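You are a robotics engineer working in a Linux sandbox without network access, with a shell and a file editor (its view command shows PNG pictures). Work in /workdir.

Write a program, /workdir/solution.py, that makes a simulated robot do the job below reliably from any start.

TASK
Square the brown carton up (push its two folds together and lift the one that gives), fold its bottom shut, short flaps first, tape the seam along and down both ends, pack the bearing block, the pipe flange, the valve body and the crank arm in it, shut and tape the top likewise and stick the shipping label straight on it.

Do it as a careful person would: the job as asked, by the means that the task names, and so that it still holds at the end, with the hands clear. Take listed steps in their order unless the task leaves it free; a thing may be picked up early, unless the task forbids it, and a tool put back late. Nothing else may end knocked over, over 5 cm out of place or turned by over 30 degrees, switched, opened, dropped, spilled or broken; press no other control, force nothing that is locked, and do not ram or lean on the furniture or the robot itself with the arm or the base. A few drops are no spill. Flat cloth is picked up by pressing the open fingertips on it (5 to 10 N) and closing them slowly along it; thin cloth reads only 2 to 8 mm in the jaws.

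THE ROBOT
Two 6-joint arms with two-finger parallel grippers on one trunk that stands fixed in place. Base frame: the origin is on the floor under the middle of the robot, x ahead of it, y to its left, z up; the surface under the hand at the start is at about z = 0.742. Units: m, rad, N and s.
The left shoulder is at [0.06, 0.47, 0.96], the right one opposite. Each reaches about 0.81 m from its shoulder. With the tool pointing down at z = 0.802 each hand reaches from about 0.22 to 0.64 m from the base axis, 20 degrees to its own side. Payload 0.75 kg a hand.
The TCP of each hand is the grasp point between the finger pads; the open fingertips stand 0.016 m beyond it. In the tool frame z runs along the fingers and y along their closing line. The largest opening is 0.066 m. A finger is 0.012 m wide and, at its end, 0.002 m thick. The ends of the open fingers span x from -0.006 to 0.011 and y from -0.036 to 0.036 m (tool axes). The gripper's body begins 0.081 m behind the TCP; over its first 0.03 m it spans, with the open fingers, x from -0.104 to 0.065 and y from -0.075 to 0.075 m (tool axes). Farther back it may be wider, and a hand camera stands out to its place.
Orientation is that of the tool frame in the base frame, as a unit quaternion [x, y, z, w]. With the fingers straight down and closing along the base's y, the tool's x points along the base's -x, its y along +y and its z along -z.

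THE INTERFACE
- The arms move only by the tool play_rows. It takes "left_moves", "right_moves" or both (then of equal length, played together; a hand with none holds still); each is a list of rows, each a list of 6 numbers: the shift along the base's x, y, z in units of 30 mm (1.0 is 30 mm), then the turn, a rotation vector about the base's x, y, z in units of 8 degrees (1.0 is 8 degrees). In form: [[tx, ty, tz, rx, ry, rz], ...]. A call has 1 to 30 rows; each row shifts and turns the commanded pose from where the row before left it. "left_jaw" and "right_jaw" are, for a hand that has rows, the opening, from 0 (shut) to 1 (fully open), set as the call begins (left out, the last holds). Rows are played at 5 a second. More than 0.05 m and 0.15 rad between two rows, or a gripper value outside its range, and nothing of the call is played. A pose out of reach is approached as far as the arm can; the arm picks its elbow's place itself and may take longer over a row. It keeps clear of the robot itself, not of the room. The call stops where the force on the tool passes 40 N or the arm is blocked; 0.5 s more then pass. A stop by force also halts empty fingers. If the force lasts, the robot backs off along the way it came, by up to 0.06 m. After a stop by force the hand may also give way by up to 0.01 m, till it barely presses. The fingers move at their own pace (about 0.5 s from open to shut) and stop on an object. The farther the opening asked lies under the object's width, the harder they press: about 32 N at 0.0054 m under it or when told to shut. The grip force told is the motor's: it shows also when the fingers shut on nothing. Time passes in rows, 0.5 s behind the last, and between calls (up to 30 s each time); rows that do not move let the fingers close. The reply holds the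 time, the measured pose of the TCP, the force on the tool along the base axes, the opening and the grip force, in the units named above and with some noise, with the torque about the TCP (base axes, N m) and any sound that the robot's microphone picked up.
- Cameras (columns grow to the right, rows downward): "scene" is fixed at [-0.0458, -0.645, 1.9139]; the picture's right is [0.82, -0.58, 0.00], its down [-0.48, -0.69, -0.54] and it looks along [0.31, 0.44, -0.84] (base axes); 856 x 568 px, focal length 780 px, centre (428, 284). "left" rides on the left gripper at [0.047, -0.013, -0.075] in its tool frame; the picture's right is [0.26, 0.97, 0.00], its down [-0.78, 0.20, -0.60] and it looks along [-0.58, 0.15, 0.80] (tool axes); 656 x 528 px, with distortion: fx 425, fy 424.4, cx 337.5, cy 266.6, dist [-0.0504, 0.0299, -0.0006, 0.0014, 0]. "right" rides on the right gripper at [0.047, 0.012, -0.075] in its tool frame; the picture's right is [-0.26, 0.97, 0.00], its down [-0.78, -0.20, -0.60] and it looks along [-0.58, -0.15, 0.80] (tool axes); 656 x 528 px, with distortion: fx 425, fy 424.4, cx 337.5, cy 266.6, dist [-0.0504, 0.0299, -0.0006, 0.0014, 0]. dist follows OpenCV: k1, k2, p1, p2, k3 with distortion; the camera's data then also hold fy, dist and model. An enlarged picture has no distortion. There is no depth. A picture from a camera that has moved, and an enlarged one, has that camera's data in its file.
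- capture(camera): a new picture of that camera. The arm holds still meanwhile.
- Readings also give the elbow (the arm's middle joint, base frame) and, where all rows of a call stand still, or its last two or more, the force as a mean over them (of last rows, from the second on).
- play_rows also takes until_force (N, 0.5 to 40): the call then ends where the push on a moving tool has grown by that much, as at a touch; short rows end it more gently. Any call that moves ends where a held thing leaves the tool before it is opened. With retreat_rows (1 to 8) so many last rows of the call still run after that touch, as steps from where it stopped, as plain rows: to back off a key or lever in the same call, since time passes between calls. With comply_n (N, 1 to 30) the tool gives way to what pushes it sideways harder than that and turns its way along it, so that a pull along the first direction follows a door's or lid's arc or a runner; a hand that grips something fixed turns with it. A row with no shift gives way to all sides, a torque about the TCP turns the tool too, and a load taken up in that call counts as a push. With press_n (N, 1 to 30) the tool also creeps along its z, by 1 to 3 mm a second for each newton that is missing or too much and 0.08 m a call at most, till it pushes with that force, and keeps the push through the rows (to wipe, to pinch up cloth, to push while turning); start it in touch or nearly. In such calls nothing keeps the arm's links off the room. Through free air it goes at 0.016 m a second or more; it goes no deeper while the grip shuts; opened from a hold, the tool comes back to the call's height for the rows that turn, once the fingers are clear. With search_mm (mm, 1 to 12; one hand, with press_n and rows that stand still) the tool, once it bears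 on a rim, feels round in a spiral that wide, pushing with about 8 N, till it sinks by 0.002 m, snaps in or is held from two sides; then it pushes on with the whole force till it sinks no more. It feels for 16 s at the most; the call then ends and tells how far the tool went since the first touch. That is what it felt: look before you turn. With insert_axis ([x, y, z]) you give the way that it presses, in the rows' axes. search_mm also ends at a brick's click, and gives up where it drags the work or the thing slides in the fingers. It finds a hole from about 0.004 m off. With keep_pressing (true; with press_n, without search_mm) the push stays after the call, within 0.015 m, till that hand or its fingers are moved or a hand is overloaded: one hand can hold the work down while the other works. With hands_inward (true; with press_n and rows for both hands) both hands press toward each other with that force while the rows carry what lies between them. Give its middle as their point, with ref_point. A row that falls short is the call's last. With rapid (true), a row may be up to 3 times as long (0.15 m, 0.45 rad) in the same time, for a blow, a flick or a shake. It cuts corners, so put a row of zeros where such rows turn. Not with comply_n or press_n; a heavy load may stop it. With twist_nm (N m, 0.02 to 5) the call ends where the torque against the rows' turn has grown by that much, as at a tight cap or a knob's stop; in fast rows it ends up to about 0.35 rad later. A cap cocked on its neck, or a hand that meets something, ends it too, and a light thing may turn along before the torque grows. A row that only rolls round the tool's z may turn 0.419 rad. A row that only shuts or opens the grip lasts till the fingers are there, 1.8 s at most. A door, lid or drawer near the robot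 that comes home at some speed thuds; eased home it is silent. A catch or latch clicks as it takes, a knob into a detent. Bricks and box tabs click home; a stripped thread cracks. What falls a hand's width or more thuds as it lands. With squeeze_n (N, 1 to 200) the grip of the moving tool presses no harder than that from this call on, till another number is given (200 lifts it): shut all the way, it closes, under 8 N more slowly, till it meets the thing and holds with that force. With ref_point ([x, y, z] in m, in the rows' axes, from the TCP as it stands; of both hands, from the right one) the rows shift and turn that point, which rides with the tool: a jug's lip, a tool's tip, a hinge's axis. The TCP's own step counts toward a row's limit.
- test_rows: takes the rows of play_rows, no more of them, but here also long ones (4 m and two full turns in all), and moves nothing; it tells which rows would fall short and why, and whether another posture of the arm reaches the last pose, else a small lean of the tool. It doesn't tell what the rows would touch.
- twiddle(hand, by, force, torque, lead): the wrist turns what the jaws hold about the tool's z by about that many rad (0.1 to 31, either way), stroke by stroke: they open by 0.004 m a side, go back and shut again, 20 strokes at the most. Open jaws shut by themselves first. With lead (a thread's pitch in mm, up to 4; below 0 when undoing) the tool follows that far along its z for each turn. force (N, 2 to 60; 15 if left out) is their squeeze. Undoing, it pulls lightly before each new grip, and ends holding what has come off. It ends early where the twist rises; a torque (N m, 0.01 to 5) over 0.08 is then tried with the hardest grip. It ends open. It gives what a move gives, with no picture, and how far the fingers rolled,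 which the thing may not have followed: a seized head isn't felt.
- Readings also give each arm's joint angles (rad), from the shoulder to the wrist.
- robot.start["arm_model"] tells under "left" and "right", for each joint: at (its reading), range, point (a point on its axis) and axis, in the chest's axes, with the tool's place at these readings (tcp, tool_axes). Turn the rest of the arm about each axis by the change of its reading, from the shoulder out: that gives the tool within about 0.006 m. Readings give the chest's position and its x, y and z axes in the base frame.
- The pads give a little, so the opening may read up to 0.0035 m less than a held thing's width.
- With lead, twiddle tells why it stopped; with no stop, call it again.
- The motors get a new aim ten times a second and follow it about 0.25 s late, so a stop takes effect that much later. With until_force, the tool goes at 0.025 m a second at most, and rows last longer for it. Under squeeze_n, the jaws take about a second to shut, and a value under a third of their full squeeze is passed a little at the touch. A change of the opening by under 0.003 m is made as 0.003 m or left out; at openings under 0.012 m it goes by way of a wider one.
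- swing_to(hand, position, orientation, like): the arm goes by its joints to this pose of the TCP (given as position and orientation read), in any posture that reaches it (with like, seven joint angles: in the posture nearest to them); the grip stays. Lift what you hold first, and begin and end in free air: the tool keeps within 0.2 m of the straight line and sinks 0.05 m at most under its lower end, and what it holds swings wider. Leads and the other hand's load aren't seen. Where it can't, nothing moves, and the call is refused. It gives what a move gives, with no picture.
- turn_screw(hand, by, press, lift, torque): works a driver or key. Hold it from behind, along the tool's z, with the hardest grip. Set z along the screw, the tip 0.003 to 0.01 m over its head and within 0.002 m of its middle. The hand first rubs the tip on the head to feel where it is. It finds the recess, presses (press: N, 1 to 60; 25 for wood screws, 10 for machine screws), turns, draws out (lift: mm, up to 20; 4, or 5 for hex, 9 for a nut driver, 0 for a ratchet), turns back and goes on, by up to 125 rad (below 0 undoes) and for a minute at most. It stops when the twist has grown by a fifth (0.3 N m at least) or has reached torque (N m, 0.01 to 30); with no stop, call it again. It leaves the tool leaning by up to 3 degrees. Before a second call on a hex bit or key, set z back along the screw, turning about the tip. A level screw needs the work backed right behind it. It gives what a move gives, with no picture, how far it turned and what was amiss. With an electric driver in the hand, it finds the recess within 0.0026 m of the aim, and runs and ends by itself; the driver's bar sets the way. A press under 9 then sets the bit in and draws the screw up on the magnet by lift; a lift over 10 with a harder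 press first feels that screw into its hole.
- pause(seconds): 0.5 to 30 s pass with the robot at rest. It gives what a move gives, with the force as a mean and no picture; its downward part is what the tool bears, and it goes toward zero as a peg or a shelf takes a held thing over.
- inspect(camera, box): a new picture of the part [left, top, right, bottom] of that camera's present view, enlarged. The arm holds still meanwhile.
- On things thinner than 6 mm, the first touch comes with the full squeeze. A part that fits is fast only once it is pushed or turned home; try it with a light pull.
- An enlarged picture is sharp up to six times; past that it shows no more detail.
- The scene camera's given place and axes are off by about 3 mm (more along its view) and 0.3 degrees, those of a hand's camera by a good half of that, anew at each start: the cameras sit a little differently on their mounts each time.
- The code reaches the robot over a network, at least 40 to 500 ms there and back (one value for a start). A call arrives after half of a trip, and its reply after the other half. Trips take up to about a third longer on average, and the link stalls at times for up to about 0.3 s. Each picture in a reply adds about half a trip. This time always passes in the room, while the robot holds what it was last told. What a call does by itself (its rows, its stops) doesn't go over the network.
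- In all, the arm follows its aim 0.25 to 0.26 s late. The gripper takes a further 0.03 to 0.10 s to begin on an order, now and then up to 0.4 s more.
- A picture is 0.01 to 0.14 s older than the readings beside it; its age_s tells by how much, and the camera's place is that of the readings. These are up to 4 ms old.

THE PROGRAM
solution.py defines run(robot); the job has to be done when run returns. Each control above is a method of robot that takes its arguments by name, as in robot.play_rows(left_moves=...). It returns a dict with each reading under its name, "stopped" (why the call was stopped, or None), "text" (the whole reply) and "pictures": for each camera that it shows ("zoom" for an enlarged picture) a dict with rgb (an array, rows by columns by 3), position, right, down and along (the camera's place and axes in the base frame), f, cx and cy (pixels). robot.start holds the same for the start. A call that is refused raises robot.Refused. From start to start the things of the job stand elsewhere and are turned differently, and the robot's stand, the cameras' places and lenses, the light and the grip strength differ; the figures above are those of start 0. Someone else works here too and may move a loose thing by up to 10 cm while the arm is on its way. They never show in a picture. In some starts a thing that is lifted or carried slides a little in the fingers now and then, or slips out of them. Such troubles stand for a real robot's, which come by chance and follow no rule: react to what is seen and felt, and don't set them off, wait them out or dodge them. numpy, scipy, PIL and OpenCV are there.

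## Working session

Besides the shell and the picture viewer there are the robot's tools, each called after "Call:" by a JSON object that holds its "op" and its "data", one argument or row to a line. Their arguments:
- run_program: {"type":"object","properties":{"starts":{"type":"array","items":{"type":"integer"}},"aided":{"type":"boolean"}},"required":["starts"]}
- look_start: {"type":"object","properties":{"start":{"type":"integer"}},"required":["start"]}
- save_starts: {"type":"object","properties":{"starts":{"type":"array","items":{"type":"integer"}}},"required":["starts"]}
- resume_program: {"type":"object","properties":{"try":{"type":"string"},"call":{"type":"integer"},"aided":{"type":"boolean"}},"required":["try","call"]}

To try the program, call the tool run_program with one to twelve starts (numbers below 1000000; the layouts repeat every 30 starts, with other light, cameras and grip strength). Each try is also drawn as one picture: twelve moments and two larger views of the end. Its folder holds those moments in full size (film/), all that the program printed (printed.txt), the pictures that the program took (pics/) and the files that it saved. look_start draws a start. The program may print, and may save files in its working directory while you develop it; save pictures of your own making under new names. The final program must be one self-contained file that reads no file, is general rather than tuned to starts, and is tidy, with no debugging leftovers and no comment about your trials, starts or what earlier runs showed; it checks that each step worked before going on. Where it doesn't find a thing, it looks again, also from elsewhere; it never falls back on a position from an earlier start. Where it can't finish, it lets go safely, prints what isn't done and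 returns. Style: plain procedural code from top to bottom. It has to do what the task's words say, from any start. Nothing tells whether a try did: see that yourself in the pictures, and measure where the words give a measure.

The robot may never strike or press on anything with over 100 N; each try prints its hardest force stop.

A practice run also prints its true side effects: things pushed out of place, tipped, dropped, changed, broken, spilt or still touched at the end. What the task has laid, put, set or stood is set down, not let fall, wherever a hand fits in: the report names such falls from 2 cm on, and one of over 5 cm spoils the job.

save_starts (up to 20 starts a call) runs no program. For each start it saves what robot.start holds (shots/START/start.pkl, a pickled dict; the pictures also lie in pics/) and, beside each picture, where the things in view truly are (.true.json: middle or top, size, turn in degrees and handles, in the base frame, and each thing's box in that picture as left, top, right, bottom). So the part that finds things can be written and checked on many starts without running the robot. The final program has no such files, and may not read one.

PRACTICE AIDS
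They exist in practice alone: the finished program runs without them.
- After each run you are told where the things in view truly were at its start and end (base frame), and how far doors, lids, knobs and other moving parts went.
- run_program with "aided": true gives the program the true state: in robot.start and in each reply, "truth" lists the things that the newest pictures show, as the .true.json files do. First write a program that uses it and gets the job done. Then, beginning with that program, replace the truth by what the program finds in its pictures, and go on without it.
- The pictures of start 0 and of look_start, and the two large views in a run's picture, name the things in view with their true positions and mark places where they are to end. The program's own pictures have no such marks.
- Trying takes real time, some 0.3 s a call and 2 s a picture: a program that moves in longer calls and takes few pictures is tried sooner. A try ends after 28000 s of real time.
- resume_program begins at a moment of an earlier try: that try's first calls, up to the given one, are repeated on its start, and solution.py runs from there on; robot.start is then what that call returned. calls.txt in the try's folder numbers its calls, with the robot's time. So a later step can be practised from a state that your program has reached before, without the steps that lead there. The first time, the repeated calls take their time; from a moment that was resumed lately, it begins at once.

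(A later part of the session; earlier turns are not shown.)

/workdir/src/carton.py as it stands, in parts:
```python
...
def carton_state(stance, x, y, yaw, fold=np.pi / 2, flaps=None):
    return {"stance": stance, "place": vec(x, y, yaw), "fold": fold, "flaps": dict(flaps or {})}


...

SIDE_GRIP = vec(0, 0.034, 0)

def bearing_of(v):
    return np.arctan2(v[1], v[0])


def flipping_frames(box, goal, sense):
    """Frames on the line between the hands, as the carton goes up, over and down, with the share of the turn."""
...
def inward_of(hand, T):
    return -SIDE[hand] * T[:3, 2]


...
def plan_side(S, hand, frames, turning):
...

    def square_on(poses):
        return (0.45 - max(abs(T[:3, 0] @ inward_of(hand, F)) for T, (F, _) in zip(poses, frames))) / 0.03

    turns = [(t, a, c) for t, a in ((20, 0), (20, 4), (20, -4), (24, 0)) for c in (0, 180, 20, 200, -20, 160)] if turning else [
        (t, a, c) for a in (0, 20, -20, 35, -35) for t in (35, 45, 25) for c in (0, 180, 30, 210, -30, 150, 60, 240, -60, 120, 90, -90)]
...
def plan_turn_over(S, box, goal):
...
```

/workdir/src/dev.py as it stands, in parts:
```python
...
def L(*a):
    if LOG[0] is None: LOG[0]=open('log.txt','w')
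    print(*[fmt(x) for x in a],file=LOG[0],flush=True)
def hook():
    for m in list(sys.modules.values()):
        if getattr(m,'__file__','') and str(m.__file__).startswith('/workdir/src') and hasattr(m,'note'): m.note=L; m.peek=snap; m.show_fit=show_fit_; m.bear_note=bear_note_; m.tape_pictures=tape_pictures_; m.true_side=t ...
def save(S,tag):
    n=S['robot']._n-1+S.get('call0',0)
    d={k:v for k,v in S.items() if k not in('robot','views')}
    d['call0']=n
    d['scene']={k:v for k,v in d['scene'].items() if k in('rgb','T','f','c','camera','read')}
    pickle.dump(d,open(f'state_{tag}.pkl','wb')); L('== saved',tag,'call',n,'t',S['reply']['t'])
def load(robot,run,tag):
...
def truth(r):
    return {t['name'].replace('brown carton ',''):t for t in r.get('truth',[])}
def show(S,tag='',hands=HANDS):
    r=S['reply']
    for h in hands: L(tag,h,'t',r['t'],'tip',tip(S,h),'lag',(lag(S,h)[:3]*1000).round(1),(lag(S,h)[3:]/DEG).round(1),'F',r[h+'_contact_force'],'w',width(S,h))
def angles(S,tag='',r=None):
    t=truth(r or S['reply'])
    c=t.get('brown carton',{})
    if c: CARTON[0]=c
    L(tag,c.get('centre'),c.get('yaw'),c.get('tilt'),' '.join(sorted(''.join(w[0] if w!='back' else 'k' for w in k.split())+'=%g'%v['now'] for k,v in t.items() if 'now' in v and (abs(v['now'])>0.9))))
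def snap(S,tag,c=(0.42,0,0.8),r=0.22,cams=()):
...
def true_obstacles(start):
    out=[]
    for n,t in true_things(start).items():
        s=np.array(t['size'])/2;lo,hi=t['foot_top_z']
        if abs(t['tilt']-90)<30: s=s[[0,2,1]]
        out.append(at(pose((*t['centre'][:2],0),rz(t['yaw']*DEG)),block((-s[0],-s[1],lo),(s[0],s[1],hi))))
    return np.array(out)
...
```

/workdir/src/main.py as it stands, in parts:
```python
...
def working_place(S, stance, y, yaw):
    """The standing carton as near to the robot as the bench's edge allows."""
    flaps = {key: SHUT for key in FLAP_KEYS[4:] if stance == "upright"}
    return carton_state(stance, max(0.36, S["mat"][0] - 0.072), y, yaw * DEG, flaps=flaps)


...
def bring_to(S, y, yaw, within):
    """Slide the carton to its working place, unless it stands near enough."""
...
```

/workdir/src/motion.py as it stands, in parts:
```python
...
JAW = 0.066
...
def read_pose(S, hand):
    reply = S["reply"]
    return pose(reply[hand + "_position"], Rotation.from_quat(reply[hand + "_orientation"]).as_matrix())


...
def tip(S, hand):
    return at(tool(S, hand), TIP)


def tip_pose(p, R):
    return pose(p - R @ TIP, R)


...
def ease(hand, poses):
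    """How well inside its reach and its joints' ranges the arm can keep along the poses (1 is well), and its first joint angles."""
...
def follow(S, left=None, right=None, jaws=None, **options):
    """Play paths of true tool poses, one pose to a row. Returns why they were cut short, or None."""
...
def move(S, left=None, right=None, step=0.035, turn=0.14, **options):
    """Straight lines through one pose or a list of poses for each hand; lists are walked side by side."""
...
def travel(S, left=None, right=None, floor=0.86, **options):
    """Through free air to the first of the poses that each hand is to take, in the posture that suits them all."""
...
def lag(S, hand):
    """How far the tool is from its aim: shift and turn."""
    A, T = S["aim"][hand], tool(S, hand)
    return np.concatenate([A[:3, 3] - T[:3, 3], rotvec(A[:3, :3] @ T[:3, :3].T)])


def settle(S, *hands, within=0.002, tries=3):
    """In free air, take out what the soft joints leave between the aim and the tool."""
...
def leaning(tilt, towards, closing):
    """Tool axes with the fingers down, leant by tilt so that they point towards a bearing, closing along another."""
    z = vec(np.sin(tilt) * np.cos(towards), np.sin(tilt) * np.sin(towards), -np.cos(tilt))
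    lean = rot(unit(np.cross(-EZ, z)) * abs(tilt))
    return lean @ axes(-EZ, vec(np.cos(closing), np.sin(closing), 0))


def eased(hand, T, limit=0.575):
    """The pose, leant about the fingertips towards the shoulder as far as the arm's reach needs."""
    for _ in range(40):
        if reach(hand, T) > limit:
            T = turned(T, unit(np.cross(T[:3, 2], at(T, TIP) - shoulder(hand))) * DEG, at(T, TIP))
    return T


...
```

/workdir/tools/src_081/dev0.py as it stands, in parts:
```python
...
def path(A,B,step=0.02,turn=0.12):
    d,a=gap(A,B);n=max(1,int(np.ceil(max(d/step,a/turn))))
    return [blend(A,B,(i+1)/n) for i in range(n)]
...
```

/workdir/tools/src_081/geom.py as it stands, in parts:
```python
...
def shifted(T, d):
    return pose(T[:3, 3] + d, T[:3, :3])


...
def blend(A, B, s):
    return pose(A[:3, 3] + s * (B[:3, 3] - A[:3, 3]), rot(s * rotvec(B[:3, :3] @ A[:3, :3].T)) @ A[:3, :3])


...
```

View /tmp/m.png

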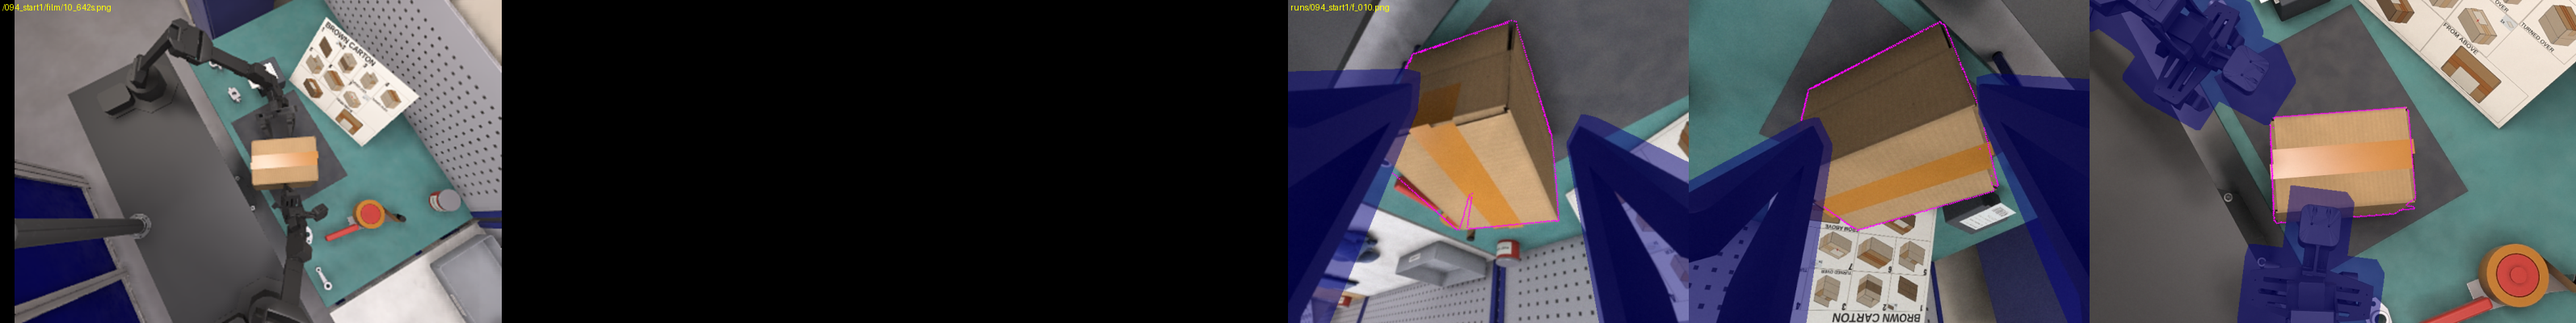

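```bash
cd /workdir
python3 - <<'E'
import sys; sys.path[:0]=['/workdir/src','/workdir/tools']
from main import *; from dev import *
S=load(None,'094_start1','tape1')
print(S['point'],S['load'],S['push'],S['pushing'],S['bias'])
print(S['box'])
E
cat runs/061_start8/solution.py | head -40; cat tools/go.sh
```

```text
{'left': array([0.004, 0.   , 0.016]), 'right': array([0.004, 0.   , 0.016])} {'left': (array([0.004, 0.   , 0.016]), 0.0), 'right': (array([0.004, 0.   , 0.016]), 0.0)} {'left': array([0., 0., 0.]), 'right': array([0., 0., 0.])} {'left': array([0., 0., 0.]), 'right': array([0., 0., 0.])} {'left': array([ 2.72965887e-03,  1.73522959e-03, -2.19423230e-03,  2.50249674e-05,
        9.99584768e-04, -1.72995025e-03]), 'right': array([ 0.00045082,  0.00557898,  0.00181257, -0.00329918, -0.00639674,
       -0.00347781])}
{'stance': 'bottom up', 'place': array([ 0.37534841, -0.05875163,  1.01551632]), 'fold': np.float64(1.5317841638975285), 'flaps': {('front', -1): 1.5707963267948966, ('right', -1): 1.5707963267948966, ('back', -1): 1.5707963267948966, ('left', -1): 1.5707963267948966}}
import sys
sys.path[:0]=['/workdir/src','/workdir/tools']
from gun import *
from dev import *
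hook()
def run(robot):
    S=load(robot,'054_start8','found');S['obstacles']=true_obstacles(8)
    goal=carton_state('upright',.40,-.06,70*DEG)
    L(turn_over(S,S['box'],goal,6.0))
    S['box']=goal
    save(S,'over')
    snap(S,'end')
#!/bin/bash
# usage: go.sh [run tag] [last] : write the dev driver
cd /workdir
if [ -n "$2" ]; then A="first='$2',run='$1',"; grep "== saved $2 " runs/$1/log.txt; fi
[ -n "$3" ] && A="${A}last='$3'"
cat > solution.py <<EOT
import sys; sys.path[:0]=['/workdir/src','/workdir/tools']
from main import *
from dev import *
hook()
def run(robot):
    drive(robot,STEPS,$A)
EOT
python3 -c "import solution"
```

```bash
cd /workdir; cat > solution.py <<'E'
import sys; sys.path[:0]=['/workdir/src','/workdir/tools']
from main import *
from dev import *
hook()
def test(S,sense,force,tag):
    box=S['box']; goal=working_place(S,'upright',-0.06,66)
    frames=flipping_frames(box,goal,sense)
    poses={h:plan_side(S,h,frames,h=='left')[0] for h in HANDS}
    def apart(out,up=0.0): return [shifted(poses[h][0],up*EZ-out*inward_of(h,frames[0][0])) for h in HANDS]
    def rep(t):
        r=S['reply'];i=inward_of('left',frames[0][0])
        angles(S,'%s %s span %.1f pen %s lagz %s F %s'%(tag,t,1000*(np.linalg.norm(tip(S,'left')-tip(S,'right'))-WIDTH-2*BOARD),[round(1000*(S['order'][h][:3,3]-read_pose(S,h)[:3,3])@i) for h in HANDS],[round(1000*lag(S,h)[2],1) for h in HANDS],[r[h+'_contact_force'] for h in HANDS]))
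    S['push']={h:np.zeros(3) for h in HANDS}
    travel(S,*apart(.045,.12),floor=.96,jaws={'left':JAW,'right':0})
    move(S,*apart(.03,.01));move(S,*apart(.012),step=.01);settle(S,*HANDS);snap(S,tag);rep('free')
    move(S,*apart(0),step=.004);rep('at')
    S['push']={h:force*inward_of(h,frames[0][0]) for h in HANDS}
    follow(S,*([T]*4 for T in apart(0)));rep('sq')
    for up in (.01,.022,.01,0):
        move(S,*apart(0,up),step=.008);rep('up%g'%up)
    S['push']={h:np.zeros(3) for h in HANDS}
    move(S,*apart(.015),step=.005);move(S,*apart(.045,.12))
def run(robot):
    S=load(robot,'094_start1','tape1')
    bring_to(S,-0.06,66,(0.03,0.025,7*DEG))
    save(S,'placed')
    test(S,-1,6,'a');test(S,1,6,'b');test(S,-1,10,'c')
E
```

```text
(no output)
```

Call:
{"op": "resume_program", "data": {
  "try": "094_start1",
  "call": 346,
  "aided": true
}}

```text
start 1: the program ran to its end; ended at 695 s after 66 calls; force stops 0; side effects: none; picture: runs/095_start1/film.png
truly, at the start (base frame, m): brown carton middle [0.473, 0.07, 0.744], turned -94.0 degrees; bearing block middle [0.339, 0.483, 0.754], turned -94.0 degrees; brown carton inside top [0.428, 0.073, 0.82], turned -94.0 degrees; pipe flange middle [0.317, -0.331, 0.756], turned 78.0 degrees; valve body middle [0.346, 0.31, 0.757], turned 95.0 degrees; crank arm middle [0.289, -0.498, 0.752], turned 91.0 degrees; shipping label middle [0.474, 0.306, 0.815], turned -95.0 degrees; brown carton back bottom flap middle [0.373, -0.073, 0.753], turned to 0.0 degrees (shut 90.0, open 0.0); brown carton back wall middle [0.462, -0.08, 0.753], turned to 178.0 degrees (shut 90.0, open 0.0); brown carton front bottom flap middle [0.384, 0.076, 0.744], turned to 0.0 degrees (shut 90.0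, open 0.0); brown carton back top flap middle [0.55, -0.086, 0.753], turned to 0.0 degrees (shut 90.0, open 0.0); label feeder middle [0.5, 0.304, 0.777], turned -95.0 degrees; brown carton left bottom flap middle [0.39, 0.111, 0.75], turned to 0.0 degrees (shut 90.0, open 0.0); brown carton left wall middle [0.475, 0.105, 0.75], turned to 2.0 degrees (shut 90.0, open 0.0); brown carton front top flap middle [0.561, 0.063, 0.744], turned to 0.0 degrees (shut 90.0, open 0.0); brown carton left top flap middle [0.56, 0.099, 0.75], turned to 0.0 degrees (shut 90.0, open 0.0)
truly, at the end (base frame, m): brown carton middle [0.391, 0.004, 0.868], turned 154.0 degrees; bearing block middle [0.339, 0.483, 0.754], turned -94.0 degrees; brown carton inside top [0.358, -0.065, 0.913], turned 154.0 degrees; pipe flange middle [0.317, -0.331, 0.756], turned 78.0 degrees; valve body middle [0.346, 0.31, 0.757], turned 95.0 degrees; crank arm middle [0.289, -0.498, 0.752], turned 91.0 degrees; shipping label middle [0.474, 0.306, 0.815], turned -95.0 degrees; brown carton back bottom flap middle [0.335, -0.097, 0.919], turned to 89.7 degrees (shut 90.0, open 0.0); brown carton back wall middle [0.319, -0.131, 0.868], turned to 92.4 degrees (shut 90.0, open 0.0); brown carton front bottom flap middle [0.375, -0.03, 0.919], turned to 90.2 degrees (shut 90.0, open 0.0); brown carton left bottom flap middle [0.422, -0.094, 0.915], turned to 89.9 degrees (shut 90.0, open 0.0); brown carton right bottom flap middle [0.288, -0.032, 0.913], turned to 92.7 degrees (shut 90.0, open 0.0); brown carton left wall middle [0.455, -0.112, 0.868], turned to 87.6 degrees (shut 90.0, open 0.0); brown carton front top flap middle [0.391, 0.004, 0.78], turned to 0.9 degrees (shut 90.0, open 0.0);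 brown carton back top flap middle [0.319, -0.131, 0.78], turned to -0.0 degrees (shut 90.0, open 0.0); brown carton right wall middle [0.254, -0.014, 0.868], turned to 87.6 degrees (shut 90.0, open 0.0)
truly, parts that move: brown carton back bottom flap turns from 90 (shut) to 0 (open) degrees: 0 at the start, 0 to 90.4 on the way, 89.7 at the end; brown carton back wall turns from 90 (shut) to 0 (open) degrees: 178 at the start, 92.3 to 178 on the way, 92.4 at the end; brown carton front bottom flap turns from 90 (shut) to 0 (open) degrees: 0 at the start, 0 to 90.3 on the way, 90.2 at the end; brown carton back top flap turns from 90 (shut) to 0 (open) degrees: 0 at the start, -0.3 to 0.7 on the way, -0 at the end; brown carton left bottom flap turns from 90 (shut) to 0 (open) degrees: 0 at the start, 0 to 90.9 on the way, 89.9 at the end; brown carton left wall turns from 90 (shut) to 0 (open) degrees: 2 at the start, 2 to 87.7 on the way, 87.6 at the end; brown carton front top flap turns from 90 (shut) to 0 (open) degrees: 0 at the start, 0 to 1.7 on the way, 0.9 at the end; brown carton left top flap turns from 90 (shut) to 0 (open) degrees: 0 at the start, 0 to 0 on the way, -0 at the end
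```

```bash
cd /workdir; grep -v "^span" runs/095_start1/log.txt | sed 's/ fbf.*//' | cut -c1-200
```

```text
shift [1.0, 1.0]
held [0.419, 0.007, 0.868] 148.0 90
down [0.392, 0.008, 0.868] 155.0 90
carton is bottom up [0.3567, -0.0628] [65.6, 87.6] 0.86
== saved placed call 368 t 621.8
a [0.392, 0.008, 0.868] 155.0 90
a free span 23.8 pen [3, -11] lagz [np.float64(0.2), np.float64(-0.3)] F [[-9.2, 6.2, 3.9], [-3.7, -4.0, 4.1]] [0.392, 0.008, 0.868] 155.0 90
a at span 2.0 pen [5, -11] lagz [np.float64(-0.1), np.float64(0.3)] F [[-8.0, 7.2, 3.6], [-3.7, -5.9, 3.0]] [0.392, 0.009, 0.868] 155.0 90
a sq span 1.3 pen [35, -18] lagz [np.float64(1.0), np.float64(1.0)] F [[-3.3, 15.2, 2.8], [-5.0, -12.2, 5.6]] [0.392, 0.009, 0.868] 156.0 90
a up0.01 span 1.2 pen [35, -19] lagz [np.float64(2.2), np.float64(1.1)] F [[13.9, 2.9, -6.1], [-3.1, -9.7, -8.3]] [0.393, 0.01, 0.868] 155.0 90
a up0.022 span 1.4 pen [35, -19] lagz [np.float64(2.3), np.float64(-0.5)] F [[14.4, 4.2, -5.5], [-1.1, -8.7, -8.5]] [0.393, 0.01, 0.868] 155.0 90
a up0.01 span 1.1 pen [35, -15] lagz [np.float64(1.6), np.float64(-0.3)] F [[-1.9, 15.4, 3.8], [-1.9, -8.2, 5.8]] [0.393, 0.009, 0.868] 155.0 90
a up0 span 1.1 pen [35, -14] lagz [np.float64(0.3), np.float64(-0.3)] F [[-3.1, 16.5, 3.6], [-1.8, -8.9, 4.8]] [0.392, 0.009, 0.868] 156.0 90
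b [0.393, 0.005, 0.868] 155.0 90
b free span 23.9 pen [3, -12] lagz [np.float64(0.4), np.float64(0.1)] F [[-5.8, 5.7, 4.1], [-1.1, -2.6, -4.2]] [0.393, 0.005, 0.868] 155.0 90
b at span 2.4 pen [5, -12] lagz [np.float64(1.1), np.float64(-3.1)] F [[-7.2, 6.4, 4.1], [-4.4, -5.7, 3.6]] [0.394, 0.007, 0.868] 155.0 90
b sq span 1.0 pen [35, -19] lagz [np.float64(1.0), np.float64(-1.5)] F [[3.7, 11.8, 2.6], [-4.8, -11.7, 5.4]] [0.394, 0.008, 0.868] 155.0 90
b up0.01 span 0.9 pen [34, -20] lagz [np.float64(1.5), np.float64(0.2)] F [[14.6, 3.6, -6.5], [-1.8, -9.2, -9.1]] [0.394, 0.007, 0.878] 155.0 91
b up0.022 span 0.6 pen [33, -20] lagz [np.float64(0.5), np.float64(-0.4)] F [[13.3, 2.3, -6.0], [-3.4, -10.2, -3.4]] [0.393, 0.006, 0.891] 155.0 92
b up0.01 span 1.1 pen [34, -16] lagz [np.float64(1.7), np.float64(-3.0)] F [[-4.0, 15.9, 3.6], [-1.4, -7.0, 4.7]] [0.393, 0.007, 0.878] 155.0 91
b up0 span 0.9 pen [33, -16] lagz [np.float64(1.2), np.float64(-2.6)] F [[-4.2, 15.2, 4.2], [-2.1, -8.6, 4.4]] [0.393, 0.007, 0.869] 155.0 90
c [0.388, 0.005, 0.868] 155.0 90
c free span 25.3 pen [4, -11] lagz [np.float64(-0.1), np.float64(-1.1)] F [[-8.4, 6.4, 4.6], [-3.2, -4.0, 1.9]] [0.388, 0.005, 0.868] 155.0 90
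c at span 2.8 pen [5, -12] lagz [np.float64(0.5), np.float64(-1.8)] F [[-7.9, 6.8, 3.4], [-3.8, -5.5, 2.5]] [0.39, 0.009, 0.868] 155.0 90
c sq span 0.6 pen [54, -24] lagz [np.float64(0.7), np.float64(-0.9)] F [[5.4, 18.3, 2.3], [-8.5, -18.6, 9.0]] [0.389, 0.01, 0.868] 156.0 90
c up0.01 span 0.9 pen [54, -24] lagz [np.float64(4.3), np.float64(-2.8)] F [[15.5, 9.6, -5.8], [-4.2, -12.1, -10.2]] [0.39, 0.01, 0.868] 155.0 90
c up0.022 span 0.9 pen [53, -24] lagz [np.float64(1.7), np.float64(-1.3)] F [[14.6, 9.9, -6.3], [-2.4, -11.3, -9.6]] [0.39, 0.009, 0.869] 155.0 90
c up0.01 span 0.8 pen [54, -20] lagz [np.float64(-2.1), np.float64(-3.4)] F [[4.7, 18.8, 4.6], [-5.2, -14.8, 8.2]] [0.391, 0.009, 0.868] 155.0 90
c up0 span 1.0 pen [54, -20] lagz [np.float64(1.6), np.float64(-2.5)] F [[-1.8, 23.1, 4.2], [-5.8, -14.9, 8.2]] [0.391, 0.009, 0.868] 155.0 90
```

```bash
cd /workdir; cat > solution.py <<'E'
import sys; sys.path[:0]=['/workdir/src','/workdir/tools']
from main import *
from dev import *
hook()
def test(S,lt,up_bracket,rt,tag):
    c=truth(snap(S,'x'))['brown carton']; yaw=(c['yaw']-90)*DEG; n=vec(np.cos(yaw),np.sin(yaw),0)
    mid=np.array(c['centre'])-.0755*n; mid[2]=.875
    inw={'left':-n,'right':n}
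    b=bearing_of(-n); RL=leaning(np.pi/2-lt*DEG,b,b+np.pi/2)
    if (RL[2,0]<0)!=up_bracket: RL=RL@rz(np.pi)
    b=bearing_of(n); RR=max((leaning(np.pi/2-rt*DEG,b,b+k) for k in (0,np.pi)),key=lambda R:ease('right',[tip_pose(mid-.08*n,R)])[0])
    P={'left':tip_pose(mid+(WIDTH/2+BOARD+.002)*n,RL),'right':tip_pose(mid-(WIDTH/2+BOARD)*n,RR)}
    e=[round(ease(h,[P[h]])[0],2) for h in HANDS]
    if min(e)<0.1: L(tag,'skip',e); return
    def apart(out,up=0.0): return [shifted(P[h],up*EZ-out*inw[h]) for h in HANDS]
    def st():
        c=truth(S['reply'])['brown carton']; return '%.0f/%s'%(1000*(c['centre'][2]-.868),c['tilt'])
    travel(S,*apart(.045,.04),floor=.80,jaws={'left':JAW,'right':0})
    move(S,*apart(.012),step=.02);settle(S,*HANDS);move(S,*apart(0),step=.004)
    out=[]
    for f,up in ((8,0),(8,.015),(6,.015),(4.5,.015),(3.5,.015),(2.5,.015),(1.8,.015),(1.2,.015),(.6,.015)):
        S['push']={h:f*inw[h] for h in HANDS}
        follow(S,*([blend(S['aim'][h],T,s) for s in (.3,.7,1,1)] for h,T in zip(HANDS,apart(0,up))));out.append('%g:%s'%(f,st()))
        if up and truth(S['reply'])['brown carton']['centre'][2]<.870: break
    L('T',tag,lt,'-x' if up_bracket else '+x',rt,e,' '.join(out[1:]))
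    S['push']={h:np.zeros(3) for h in HANDS}
    move(S,*apart(.015,.015),step=.005);move(S,*apart(.045,.04))
def run(robot):
    S=load(robot,'095_start1','placed')
    first=True
    for lt,ub,rt in ((16,True,35),(8,True,35),(24,True,35),(32,True,35),(16,True,25),(16,True,45),(16,True,15),(8,False,35),(12,False,35),(16,False,35),(20,False,35)):
        if first or ub!=last:
            move(S,*(eased(h,shifted(S['aim'][h],EZ*max(0,1.02-tip(S,h)[2]))) for h in HANDS))
            b=(65.5+180)*DEG; R=leaning(np.pi/2-lt*DEG,b,b+np.pi/2); R=R@rz(np.pi*((R[2,0]<0)!=ub))
            b=65.5*DEG; RR=max((leaning(np.pi/2-rt*DEG,b,b+k) for k in (0,np.pi)),key=lambda R:ease('right',[tip_pose(vec(.32,-.14,.88),R)])[0])
            travel(S,tip_pose(vec(.41,.06,.98),R),tip_pose(vec(.305,-.18,.98),RR),floor=.96)
        first=False;last=ub
        test(S,lt,ub,rt,'')
E
```

```text
(no output)
```

Call:
{"op": "resume_program", "data": {
  "try": "095_start1",
  "call": 368,
  "aided": true
}}

```text
start 1: the program ran to its end; ended at 885 s after 167 calls; force stops 0; side effects: none; picture: runs/096_start1/film.png
truly, at the start (base frame, m): brown carton middle [0.473, 0.07, 0.744], turned -94.0 degrees; bearing block middle [0.339, 0.483, 0.754], turned -94.0 degrees; brown carton inside top [0.428, 0.073, 0.82], turned -94.0 degrees; pipe flange middle [0.317, -0.331, 0.756], turned 78.0 degrees; valve body middle [0.346, 0.31, 0.757], turned 95.0 degrees; crank arm middle [0.289, -0.498, 0.752], turned 91.0 degrees; shipping label middle [0.474, 0.306, 0.815], turned -95.0 degrees; brown carton back bottom flap middle [0.373, -0.073, 0.753], turned to 0.0 degrees (shut 90.0, open 0.0); brown carton back wall middle [0.462, -0.08, 0.753], turned to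 178.0 degrees (shut 90.0, open 0.0); brown carton front bottom flap middle [0.384, 0.076, 0.744], turned to 0.0 degrees (shut 90.0, open 0.0); brown carton back top flap middle [0.55, -0.086, 0.753], turned to 0.0 degrees (shut 90.0, open 0.0); label feeder middle [0.5, 0.304, 0.777], turned -95.0 degrees; brown carton left bottom flap middle [0.39, 0.111, 0.75], turned to 0.0 degrees (shut 90.0, open 0.0); brown carton left wall middle [0.475, 0.105, 0.75], turned to 2.0 degrees (shut 90.0, open 0.0); brown carton front top flap middle [0.561, 0.063, 0.744], turned to 0.0 degrees (shut 90.0, open 0.0); brown carton left top flap middle [0.56, 0.099, 0.75], turned to 0.0 degrees (shut 90.0, open 0.0)
truly, at the end (base frame, m): brown carton middle [0.409, 0.033, 0.868], turned 147.0 degrees; bearing block middle [0.339, 0.483, 0.754], turned -94.0 degrees; brown carton inside top [0.367, -0.031, 0.913], turned 147.0 degrees; pipe flange middle [0.317, -0.331, 0.756], turned 78.0 degrees; valve body middle [0.346, 0.31, 0.757], turned 95.0 degrees; crank arm middle [0.289, -0.498, 0.752], turned 91.0 degrees; shipping label middle [0.474, 0.306, 0.815], turned -95.0 degrees; brown carton back wall middle [0.319, -0.092, 0.868], turned to 92.4 degrees (shut 90.0, open 0.0); brown carton back bottom flap middle [0.34, -0.06, 0.92], turned to 88.8 degrees (shut 90.0, open 0.0); brown carton front bottom flap middle [0.388, 0.001, 0.919], turned to 89.9 degrees (shut 90.0, open 0.0); brown carton left bottom flap middle [0.426, -0.069, 0.915], turned to 89.7 degrees (shut 90.0, open 0.0); brown carton front top flap middle [0.409, 0.033, 0.78], turned to 0.6 degrees (shut 90.0, open 0.0); brown carton back top flap middle [0.319, -0.092, 0.78], turned to 0.3 degrees (shut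 90.0, open 0.0); brown carton right bottom flap middle [0.302, 0.01, 0.914], turned to 92.3 degrees (shut 90.0, open 0.0); brown carton left wall middle [0.457, -0.091, 0.868], turned to 87.6 degrees (shut 90.0, open 0.0); brown carton right wall middle [0.271, 0.032, 0.868], turned to 87.6 degrees (shut 90.0, open 0.0)
truly, parts that move: brown carton back bottom flap turns from 90 (shut) to 0 (open) degrees: 0 at the start, 0 to 90 on the way, 88.8 at the end; brown carton back wall turns from 90 (shut) to 0 (open) degrees: 178 at the start, 92.3 to 178 on the way, 92.4 at the end; brown carton front bottom flap turns from 90 (shut) to 0 (open) degrees: 0 at the start, 0 to 90.3 on the way, 89.9 at the end; brown carton back top flap turns from 90 (shut) to 0 (open) degrees: 0 at the start, 0 to 1.2 on the way, 0.3 at the end; brown carton left bottom flap turns from 90 (shut) to 0 (open) degrees: 0 at the start, 0 to 90 on the way, 89.7 at the end; brown carton left wall turns from 90 (shut) to 0 (open) degrees: 2 at the start, 2 to 87.7 on the way, 87.6 at the end; brown carton front top flap turns from 90 (shut) to 0 (open) degrees: 0 at the start, 0 to 1.7 on the way, 0.6 at the end; brown carton left top flap turns from 90 (shut) to 0 (open) degrees: 0 at the start, 0 to 0 on the way, 0 at the end
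```

```bash
cd /workdir; grep -v "^span\|^x " runs/096_start1/log.txt | sed 's/ fbf.*//' | cut -c1-200; cat runs/096_start1/printed.txt | tail -5
```

```text
T  16 -x 35 [0.98, 0.98] 8:17/92 6:17/92 4.5:17/92 3.5:17/96 2.5:17/96 1.8:17/96 1.2:17/96 0.6:17/96
T  8 -x 35 [0.98, 0.98] 8:15/92 6:17/93 4.5:16/92 3.5:16/94 2.5:17/94 1.8:16/96 1.2:16/95 0.6:17/96
T  24 -x 35 [0.98, 0.86] 8:17/91 6:16/90 4.5:1/90
T  32 -x 35 [0.98, 0.84] 8:1/90
T  16 -x 25 [0.98, 0.37] 8:16/96 6:16/96 4.5:17/96 3.5:17/96 2.5:18/97 1.8:18/97 1.2:18/97 0.6:18/97
T  16 -x 45 [0.98, 0.32] 8:18/93 6:17/91 4.5:17/91 3.5:19/91 2.5:18/91 1.8:18/91 1.2:18/91 0.6:16/94
T  16 -x 15 [0.98, 0.26] 8:15/91 6:15/91 4.5:15/91 3.5:15/91 2.5:15/90 1.8:15/90 1.2:12/90 0.6:12/90
T  8 +x 35 [0.99, 0.59] 8:13/93 6:13/93 4.5:14/93 3.5:15/93 2.5:14/95 1.8:15/95 1.2:15/95 0.6:15/95
T  12 +x 35 [0.99, 0.41] 8:19/92 6:20/93 4.5:20/93 3.5:20/95 2.5:19/95 1.8:19/95 1.2:19/97 0.6:18/97
T  16 +x 35 [0.99, 0.27] 8:10/92 6:13/93 4.5:13/93 3.5:14/93 2.5:14/94 1.8:13/95 1.2:13/95 0.6:13/95
T  20 +x 35 [0.99, 0.25] 8:0/90
```

```bash
cd /workdir
python3 - <<'E'
import re
s=open('/workdir/src/carton.py').read()
s=s.replace("SIDE_GRIP = vec(0, 0.034, 0)","SIDE_GRIP = vec(0, 0.014, 0)")
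s=s.replace("""    def square_on(poses):
        return (0.45 - max(abs(T[:3, 0] @ inward_of(hand, F)) for T, (F, _) in zip(poses, frames))) / 0.03

    turns = [(t, a, c) for t, a in ((20, 0), (20, 4), (20, -4), (24, 0)) for c in (0, 180, 20, 200, -20, 160)] if turning else [""",
"""    def square_on(poses):
        return (0.29 - max(abs(T[:3, 0] @ inward_of(hand, F) + 0.03) for T, (F, _) in zip(poses, frames))) / 0.04

    turns = [(t, a, c) for c in (0, 180, 15, 195, -15, 165) for t, a in ((13, -2), (13, 2), (15, -2), (15, 2), (10, 0))] if turning else [""")
open('/workdir/src/carton.py','w').write(s)
E
cat > /tmp/a.py <<'E'
import sys; sys.path[:0]=['/workdir/src','/workdir/tools']
from main import *; from dev import *
import carton,time
S=load(None,'094_start1','tape1')
D=pickle.load(open('/workdir/tools/layouts.pkl','rb'))
print({k:(v['centre'],v['yaw']) for k,v in D[0].items() if 'carton' not in k})
for st in range(30):
    S['solids']={'a':true_obstacles(st)}
    out=[]
    for x,y,yaw in ((.36,-.06,66),(.42,-.06,66),(.39,-.04,59),(.39,-.085,73)):
        box=S['box']|{'place':vec(x,y,yaw*DEG)}
        goal=carton_state('upright',x,-.06,66*DEG)
        rec=[];carton.note=lambda *a:rec.append(a)
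        t=time.time();p=plan_turn_over(S,box,goal)
        best=max(rec,key=lambda a:min(a[3]))
        out.append('%d%s %.2f/%.2f'%(best[1],best[2][0],*best[3]))
    print(st,' | '.join(out),round(time.time()-t,1))
E
timeout 550 python3 /tmp/a.py
```

```text
{'bearing block': ([0.39, 0.24, 0.754], 95.0), 'pipe flange': ([0.354, -0.331, 0.756], -84.0), 'valve body': ([0.444, 0.35, 0.757], -10.0), 'crank arm': ([0.36, -0.424, 0.752], 10.0), 'shipping label': ([0.546, 0.272, 0.815], -98.0), 'label feeder': ([0.572, 0.268, 0.777], -98.0)}
0 -1l 0.74/1.00 | -1l 0.44/1.00 | -1l 0.69/1.00 | -1l 0.69/1.00 0.2
1 -1l 0.74/1.00 | -1l 0.47/1.00 | -1l 0.74/1.00 | -1l 0.74/1.00 0.2
2 -1l 0.31/1.00 | -1l 0.31/1.00 | -1l 0.15/1.00 | -1l 0.63/1.00 0.2
3 -1l 0.74/1.00 | -1l 0.47/1.00 | -1l 0.74/1.00 | -1l 0.74/1.00 0.2
4 -1l 0.74/1.00 | -1r 1.00/0.58 | -1l 0.74/1.00 | -1l 0.74/1.00 0.2
5 -1l 0.74/1.00 | -1l 0.48/1.00 | -1l 0.74/0.83 | -1l 0.74/1.00 0.2
6 -1r 1.00/0.53 | -1r 1.00/0.69 | -1l 0.69/1.00 | -1l 0.69/1.00 0.2
7 -1r 1.00/0.47 | -1l 0.36/1.00 | -1l 0.49/0.82 | -1l 0.69/1.00 0.2
8 -1l 0.74/1.00 | -1l 0.47/1.00 | -1l 0.74/0.82 | -1l 0.74/1.00 0.2
9 -1l 0.74/1.00 | -1l 0.48/1.00 | -1l 0.74/1.00 | -1l 0.74/1.00 0.2
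10 -1l 0.74/1.00 | -1r 1.00/0.57 | -1l 0.71/1.00 | -1l 0.71/1.00 0.2
11 -1l 0.74/1.00 | -1l 0.48/1.00 | -1l 0.74/1.00 | -1l 0.74/1.00 0.2
12 -1l 0.74/1.00 | -1l 0.48/1.00 | -1l 0.74/1.00 | -1l 0.74/1.00 0.2
13 -1l 0.74/1.00 | -1l 0.47/1.00 | -1l 0.74/0.82 | -1l 0.74/1.00 0.2
14 -1l 0.74/1.00 | -1l 0.47/1.00 | -1l 0.74/0.82 | -1l 0.74/1.00 0.2
15 -1r 1.00/0.32 | -1r 1.00/0.45 | -1r 1.00/0.33 | -1l 0.67/1.00 0.2
16 -1l 0.73/1.00 | -1l 0.47/1.00 | -1l 0.74/1.00 | -1l 0.74/1.00 0.2
17 -1l 0.74/1.00 | -1l 0.47/1.00 | -1l 0.74/1.00 | -1l 0.74/1.00 0.2
18 -1l 0.74/1.00 | -1r 1.00/0.61 | -1l 0.74/1.00 | -1l 0.74/1.00 0.2
19 -1l 0.74/1.00 | -1l 0.47/1.00 | -1l 0.74/0.82 | -1l 0.74/1.00 0.2
20 -1l 0.74/1.00 | -1l 0.47/1.00 | -1l 0.74/0.82 | -1l 0.74/1.00 0.2
21 -1l 0.66/1.00 | -1l 0.31/1.00 | -1r 1.00/0.33 | -1l 0.69/1.00 0.2
22 -1l 0.74/1.00 | -1r 1.00/0.48 | -1l 0.74/1.00 | -1l 0.74/1.00 0.2
23 -1l 0.74/1.00 | -1r 1.00/0.69 | -1l 0.74/1.00 | -1l 0.74/1.00 0.2
24 -1l 0.69/1.00 | -1l 0.43/1.00 | -1l 0.69/1.00 | -1l 0.69/1.00 0.2
25 -1l 0.53/0.98 | -1l 0.47/0.98 | -1l 0.65/0.82 | -1l 0.69/0.98 0.2
26 -1l 0.69/1.00 | -1l 0.47/1.00 | -1l 0.69/1.00 | -1l 0.69/1.00 0.2
27 -1l 0.74/1.00 | -1r 1.00/0.69 | -1l 0.74/1.00 | -1l 0.74/1.00 0.2
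28 -1l 0.74/1.00 | -1l 0.47/1.00 | -1l 0.74/0.82 | -1l 0.74/1.00 0.2
29 -1l 0.74/1.00 | -1l 0.47/1.00 | -1l 0.74/0.82 | -1l 0.74/1.00 0.2
```

```bash
cd /workdir; cat src/seam.py; sed -n 1,140p src/vision.py
```

```text
from gun import *

# ---------------------------------------------------------------- looking at the tape


def seam_points(box, along, across):
    """Points on the tape's way: along the top from its middle, and on down the end walls."""
    u, v = np.meshgrid(along, across, indexing="ij")
    return at(seam_frame(box), np.stack([np.clip(u, -END, END) - v * np.tan(box["fold"] - np.pi / 2), v, np.minimum(END - abs(u), 0.0)], -1))


def end_view(S, box, end):
    """A picture of the far (-1) or the near (1) end wall and of the top beside it."""
    hand, frame = HANDS[end < 0], seam_frame(box)
    target, things = at(frame, (end * END, 0, -0.015)), np.concatenate([obstacles(S, *S["packed"]), box_solids(box), ROBOT_TRUNK])
    viewing = remembering(lambda x: viewing_pose(hand, target, x[3], leaning(*x[:3])))

    def facing(x):
        sight = unit(at(viewing(x), (0.047, 0, -0.075)) - target) @ frame[:3, :3]
        return [(end * sight[0] - 0.3) / 0.3, (sight[2] - 0.3) / 0.25, (0.34 - x[3]) / 0.06]

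    starts = [vec(25 * DEG, towards * DEG, closing * DEG, 0.25) for towards in range(0, 360, 45) for closing in range(0, 360, 45)]
    x, score = climb(starts, (0.1, 0.2, 0.2, 0.02), facing, lambda x: ease(hand, [viewing(x)])[0] / 0.4, lambda x: room_for(viewing(x), things, JAW) / 0.04, rounds=150)
    note("end view", end, score, x[:3] / DEG, x[3], facing(x))
    travel(S, **{hand: viewing(x), other_hand(hand): parked(other_hand(hand))}, floor=frame[2, 3] + 0.06, jaws={hand: JAW})
    rest(S)
    return look(S, hand)
from geom import *

# ---------------------------------------------------------------- pictures

# The calibration: shift and turn of the scene camera, then for each arm six joint offsets and its camera's shift and turn.
ERRORS_AT = {"left": 6, "right": 18}
ARM_SPREAD = np.concatenate([vec(0.8, 0.5, 0.6, 2.5, 2.0, 2.5) * DEG, np.full(3, 0.002), np.full(3, 0.2 * DEG)])
ERRORS_SPREAD = np.concatenate([np.full(3, 0.004), np.full(3, 0.3 * DEG), ARM_SPREAD, ARM_SPREAD])
BOX_CORNERS = np.array([[i, j, k] for i in (0, 1) for j in (0, 1) for k in (0, 1)], float)
BOX_EDGES = [(a, a + b) for a in range(8) for b in (1, 2, 4) if not a & b]


def block(low, high):
    return np.asarray(low, float) + BOX_CORNERS * (np.asarray(high, float) - low)


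def make_view(S, camera, picture, reply):
    """A picture without distortion, with its camera's true pose and a mask of what the robot hides."""
    rgb = picture["rgb"]
    f, cx, cy = float(picture["f"]), float(picture["cx"]), float(picture["cy"])
    if "dist" in picture:
        K = np.array([[f, 0, cx], [0, picture["fy"], cy], [0, 0, 1]])
        rgb = cv2.undistort(rgb, K, np.asarray(picture["dist"], float), None,
                            np.array([[f, 0, cx], [0, f, cy], [0, 0, 1]]))
    u, _, vt = np.linalg.svd(np.column_stack([picture["right"], picture["down"], picture["along"]]))
    soft = cv2.GaussianBlur(rgb.astype(np.float32), (0, 0), 0.7)
    log = np.log(soft + 6)
    view = {"camera": camera, "rgb": rgb, "soft": soft, "f": f, "c": vec(cx, cy), "read": pose(picture["position"], u @ vt),
            "red": log[..., 0] - log[..., 1], "blue": log[..., 2] - log[..., 1], "light": log[..., 1],
            "jitter": np.repeat([0.0005, 0.0008] if camera == "scene" else [0.001, 0.004], 3)}
    if camera != "scene":
        view["joints"] = read_joints(reply, camera)
    view["T"] = camera_pose(view, S["errors"])[0]
    hidden = np.zeros(rgb.shape[:2], np.uint8)
    for hand in HANDS:
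        k = ERRORS_AT[hand]
        solids = robot_solids(hand, read_joints(reply, hand) + S["errors"][k:k + 6], reply[hand + "_grip_width"])
        for solid in solids[:2] if hand == camera else solids:
            paint(hidden, view, solid)
    view["hidden"] = cv2.dilate(hidden, np.ones((9, 9), np.uint8))
    return view


def read_joints(reply, hand):
    return np.delete(np.array(reply[hand + "_joint angles"], float), 2)


def project(view, points, T=None):
    T = view["T"] if T is None else T
    q = (np.asarray(points, float) - T[:3, 3]) @ T[:3, :3]
    return q[..., :2] / np.maximum(q[..., 2:], 0.005) * view["f"] + view["c"]


def back_project(view, pixels, z):
    rays = np.concatenate([(np.asarray(pixels, float) - view["c"]) / view["f"], np.ones(np.shape(pixels)[:-1] + (1,))], -1)
    rays = rays @ view["T"][:3, :3].T
    return view["T"][:3, 3] + rays * ((z - view["T"][2, 3]) / rays[..., 2:])


def paint(mask, view, points, T=None, value=1):
    """Fill the outline of a convex solid, cut off just in front of the camera."""
    T = view["T"] if T is None else T
    depth = (points - T[:3, 3]) @ T[:3, 2] - 0.012
    if depth.max() <= 0:
        return
    if depth.min() < 0:
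        a, b, da, db = points[depth > 0], points[depth <= 0], depth[depth > 0], depth[depth <= 0]
        share = (da[:, None] / (da[:, None] - db[None]))[..., None]
        points = np.vstack([a, (a[:, None] + share * (b[None] - a[:, None])).reshape(-1, 3)])
    uv = np.clip(project(view, points, T), -30000, 30000)
    cv2.fillConvexPoly(mask, cv2.convexHull(np.round(uv * 8).astype(np.int32)), value, cv2.LINE_8, 3)


def sample(image, uv):
    uv = np.asarray(uv, np.float32)
    flat = uv.reshape(-1, 1, 2)
    parts = [cv2.remap(image, flat[i:i + 30000], None, cv2.INTER_LINEAR, borderMode=cv2.BORDER_REPLICATE)
             for i in range(0, len(flat), 30000)]
    return np.concatenate(parts).reshape(uv.shape[:-1] + image.shape[2:])


def ramp(x, low, high):
    return np.clip((x - low) / (high - low), 0, 1).astype(np.float32)


def colour(view, name):
    if name not in view:
        r, b = view["red"], view["blue"]
        if name == "card":
            view[name] = ramp(r - b, 0.18, 0.42) * ramp(r, 0.0, 0.1)
        elif name == "not bench":
            view[name] = ramp(r, -0.32, -0.12)
        elif name == "pale":
            view[name] = np.log(view["soft"].min(2) + 6)
    return view[name]


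def finger_solids(width):
    solids = []
    for s in (1, -1):
        tip = block((-0.002, -0.001, 0.017), (0.011, 0.004, 0.017))[::2]
        root = block((-0.020, -0.001, -0.060), (0.028, 0.028, -0.060))[::2]
        solids.append((np.vstack([tip, root]) + vec(0, width / 2, 0)) * vec(1, s, 1))
    return solids


def outline_samples(view, T, solids, spacing):
    """Points on the outline of a set of blocks: corner numbers, the share between them and the outward normal."""
    h, w = view["hidden"].shape
    mask = np.zeros((h, w), np.uint8)
    for solid in solids:
        paint(mask, view, solid, T)
    corners = solids.reshape(-1, 3)
    ahead = (corners - T[:3, 3]) @ T[:3, 2] > 0.02
    uv = project(view, corners, T)
    found = []
    for k in range(len(solids)):
        own = uv[8 * k:8 * k + 8]
        for a, b in BOX_EDGES:
            d = own[b] - own[a]
            length = np.hypot(*d)
            if length < spacing or not (ahead[8 * k + a] and ahead[8 * k + b]):
                continue
            n = vec(d[1], -d[0]) / length
            off = ((own - own[a]) @ n)[ahead[8 * k:8 * k + 8]]
            if off.max() > 1e-3:
                if off.min() < -1e-3:
                    continue
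                n = -n
            count = min(int(length / spacing), 200)
            share = (np.arange(count) + 0.5) / count
            found.append(np.column_stack([np.full(count, 8 * k + a), np.full(count, 8 * k + b), share, np.tile(n, (count, 1))]))
    if not found:
        return np.zeros((0, 5))
    s = np.vstack(found)
    p = project(view, edge_points(corners, s), T)
    keep = (p[:, 0] > 4) & (p[:, 0] < w - 5) & (p[:, 1] > 4) & (p[:, 1] < h - 5)
    s, p = s[keep], p[keep]
    keep = np.ones(len(s), bool)
    for step in (1.8, 3.5):
```

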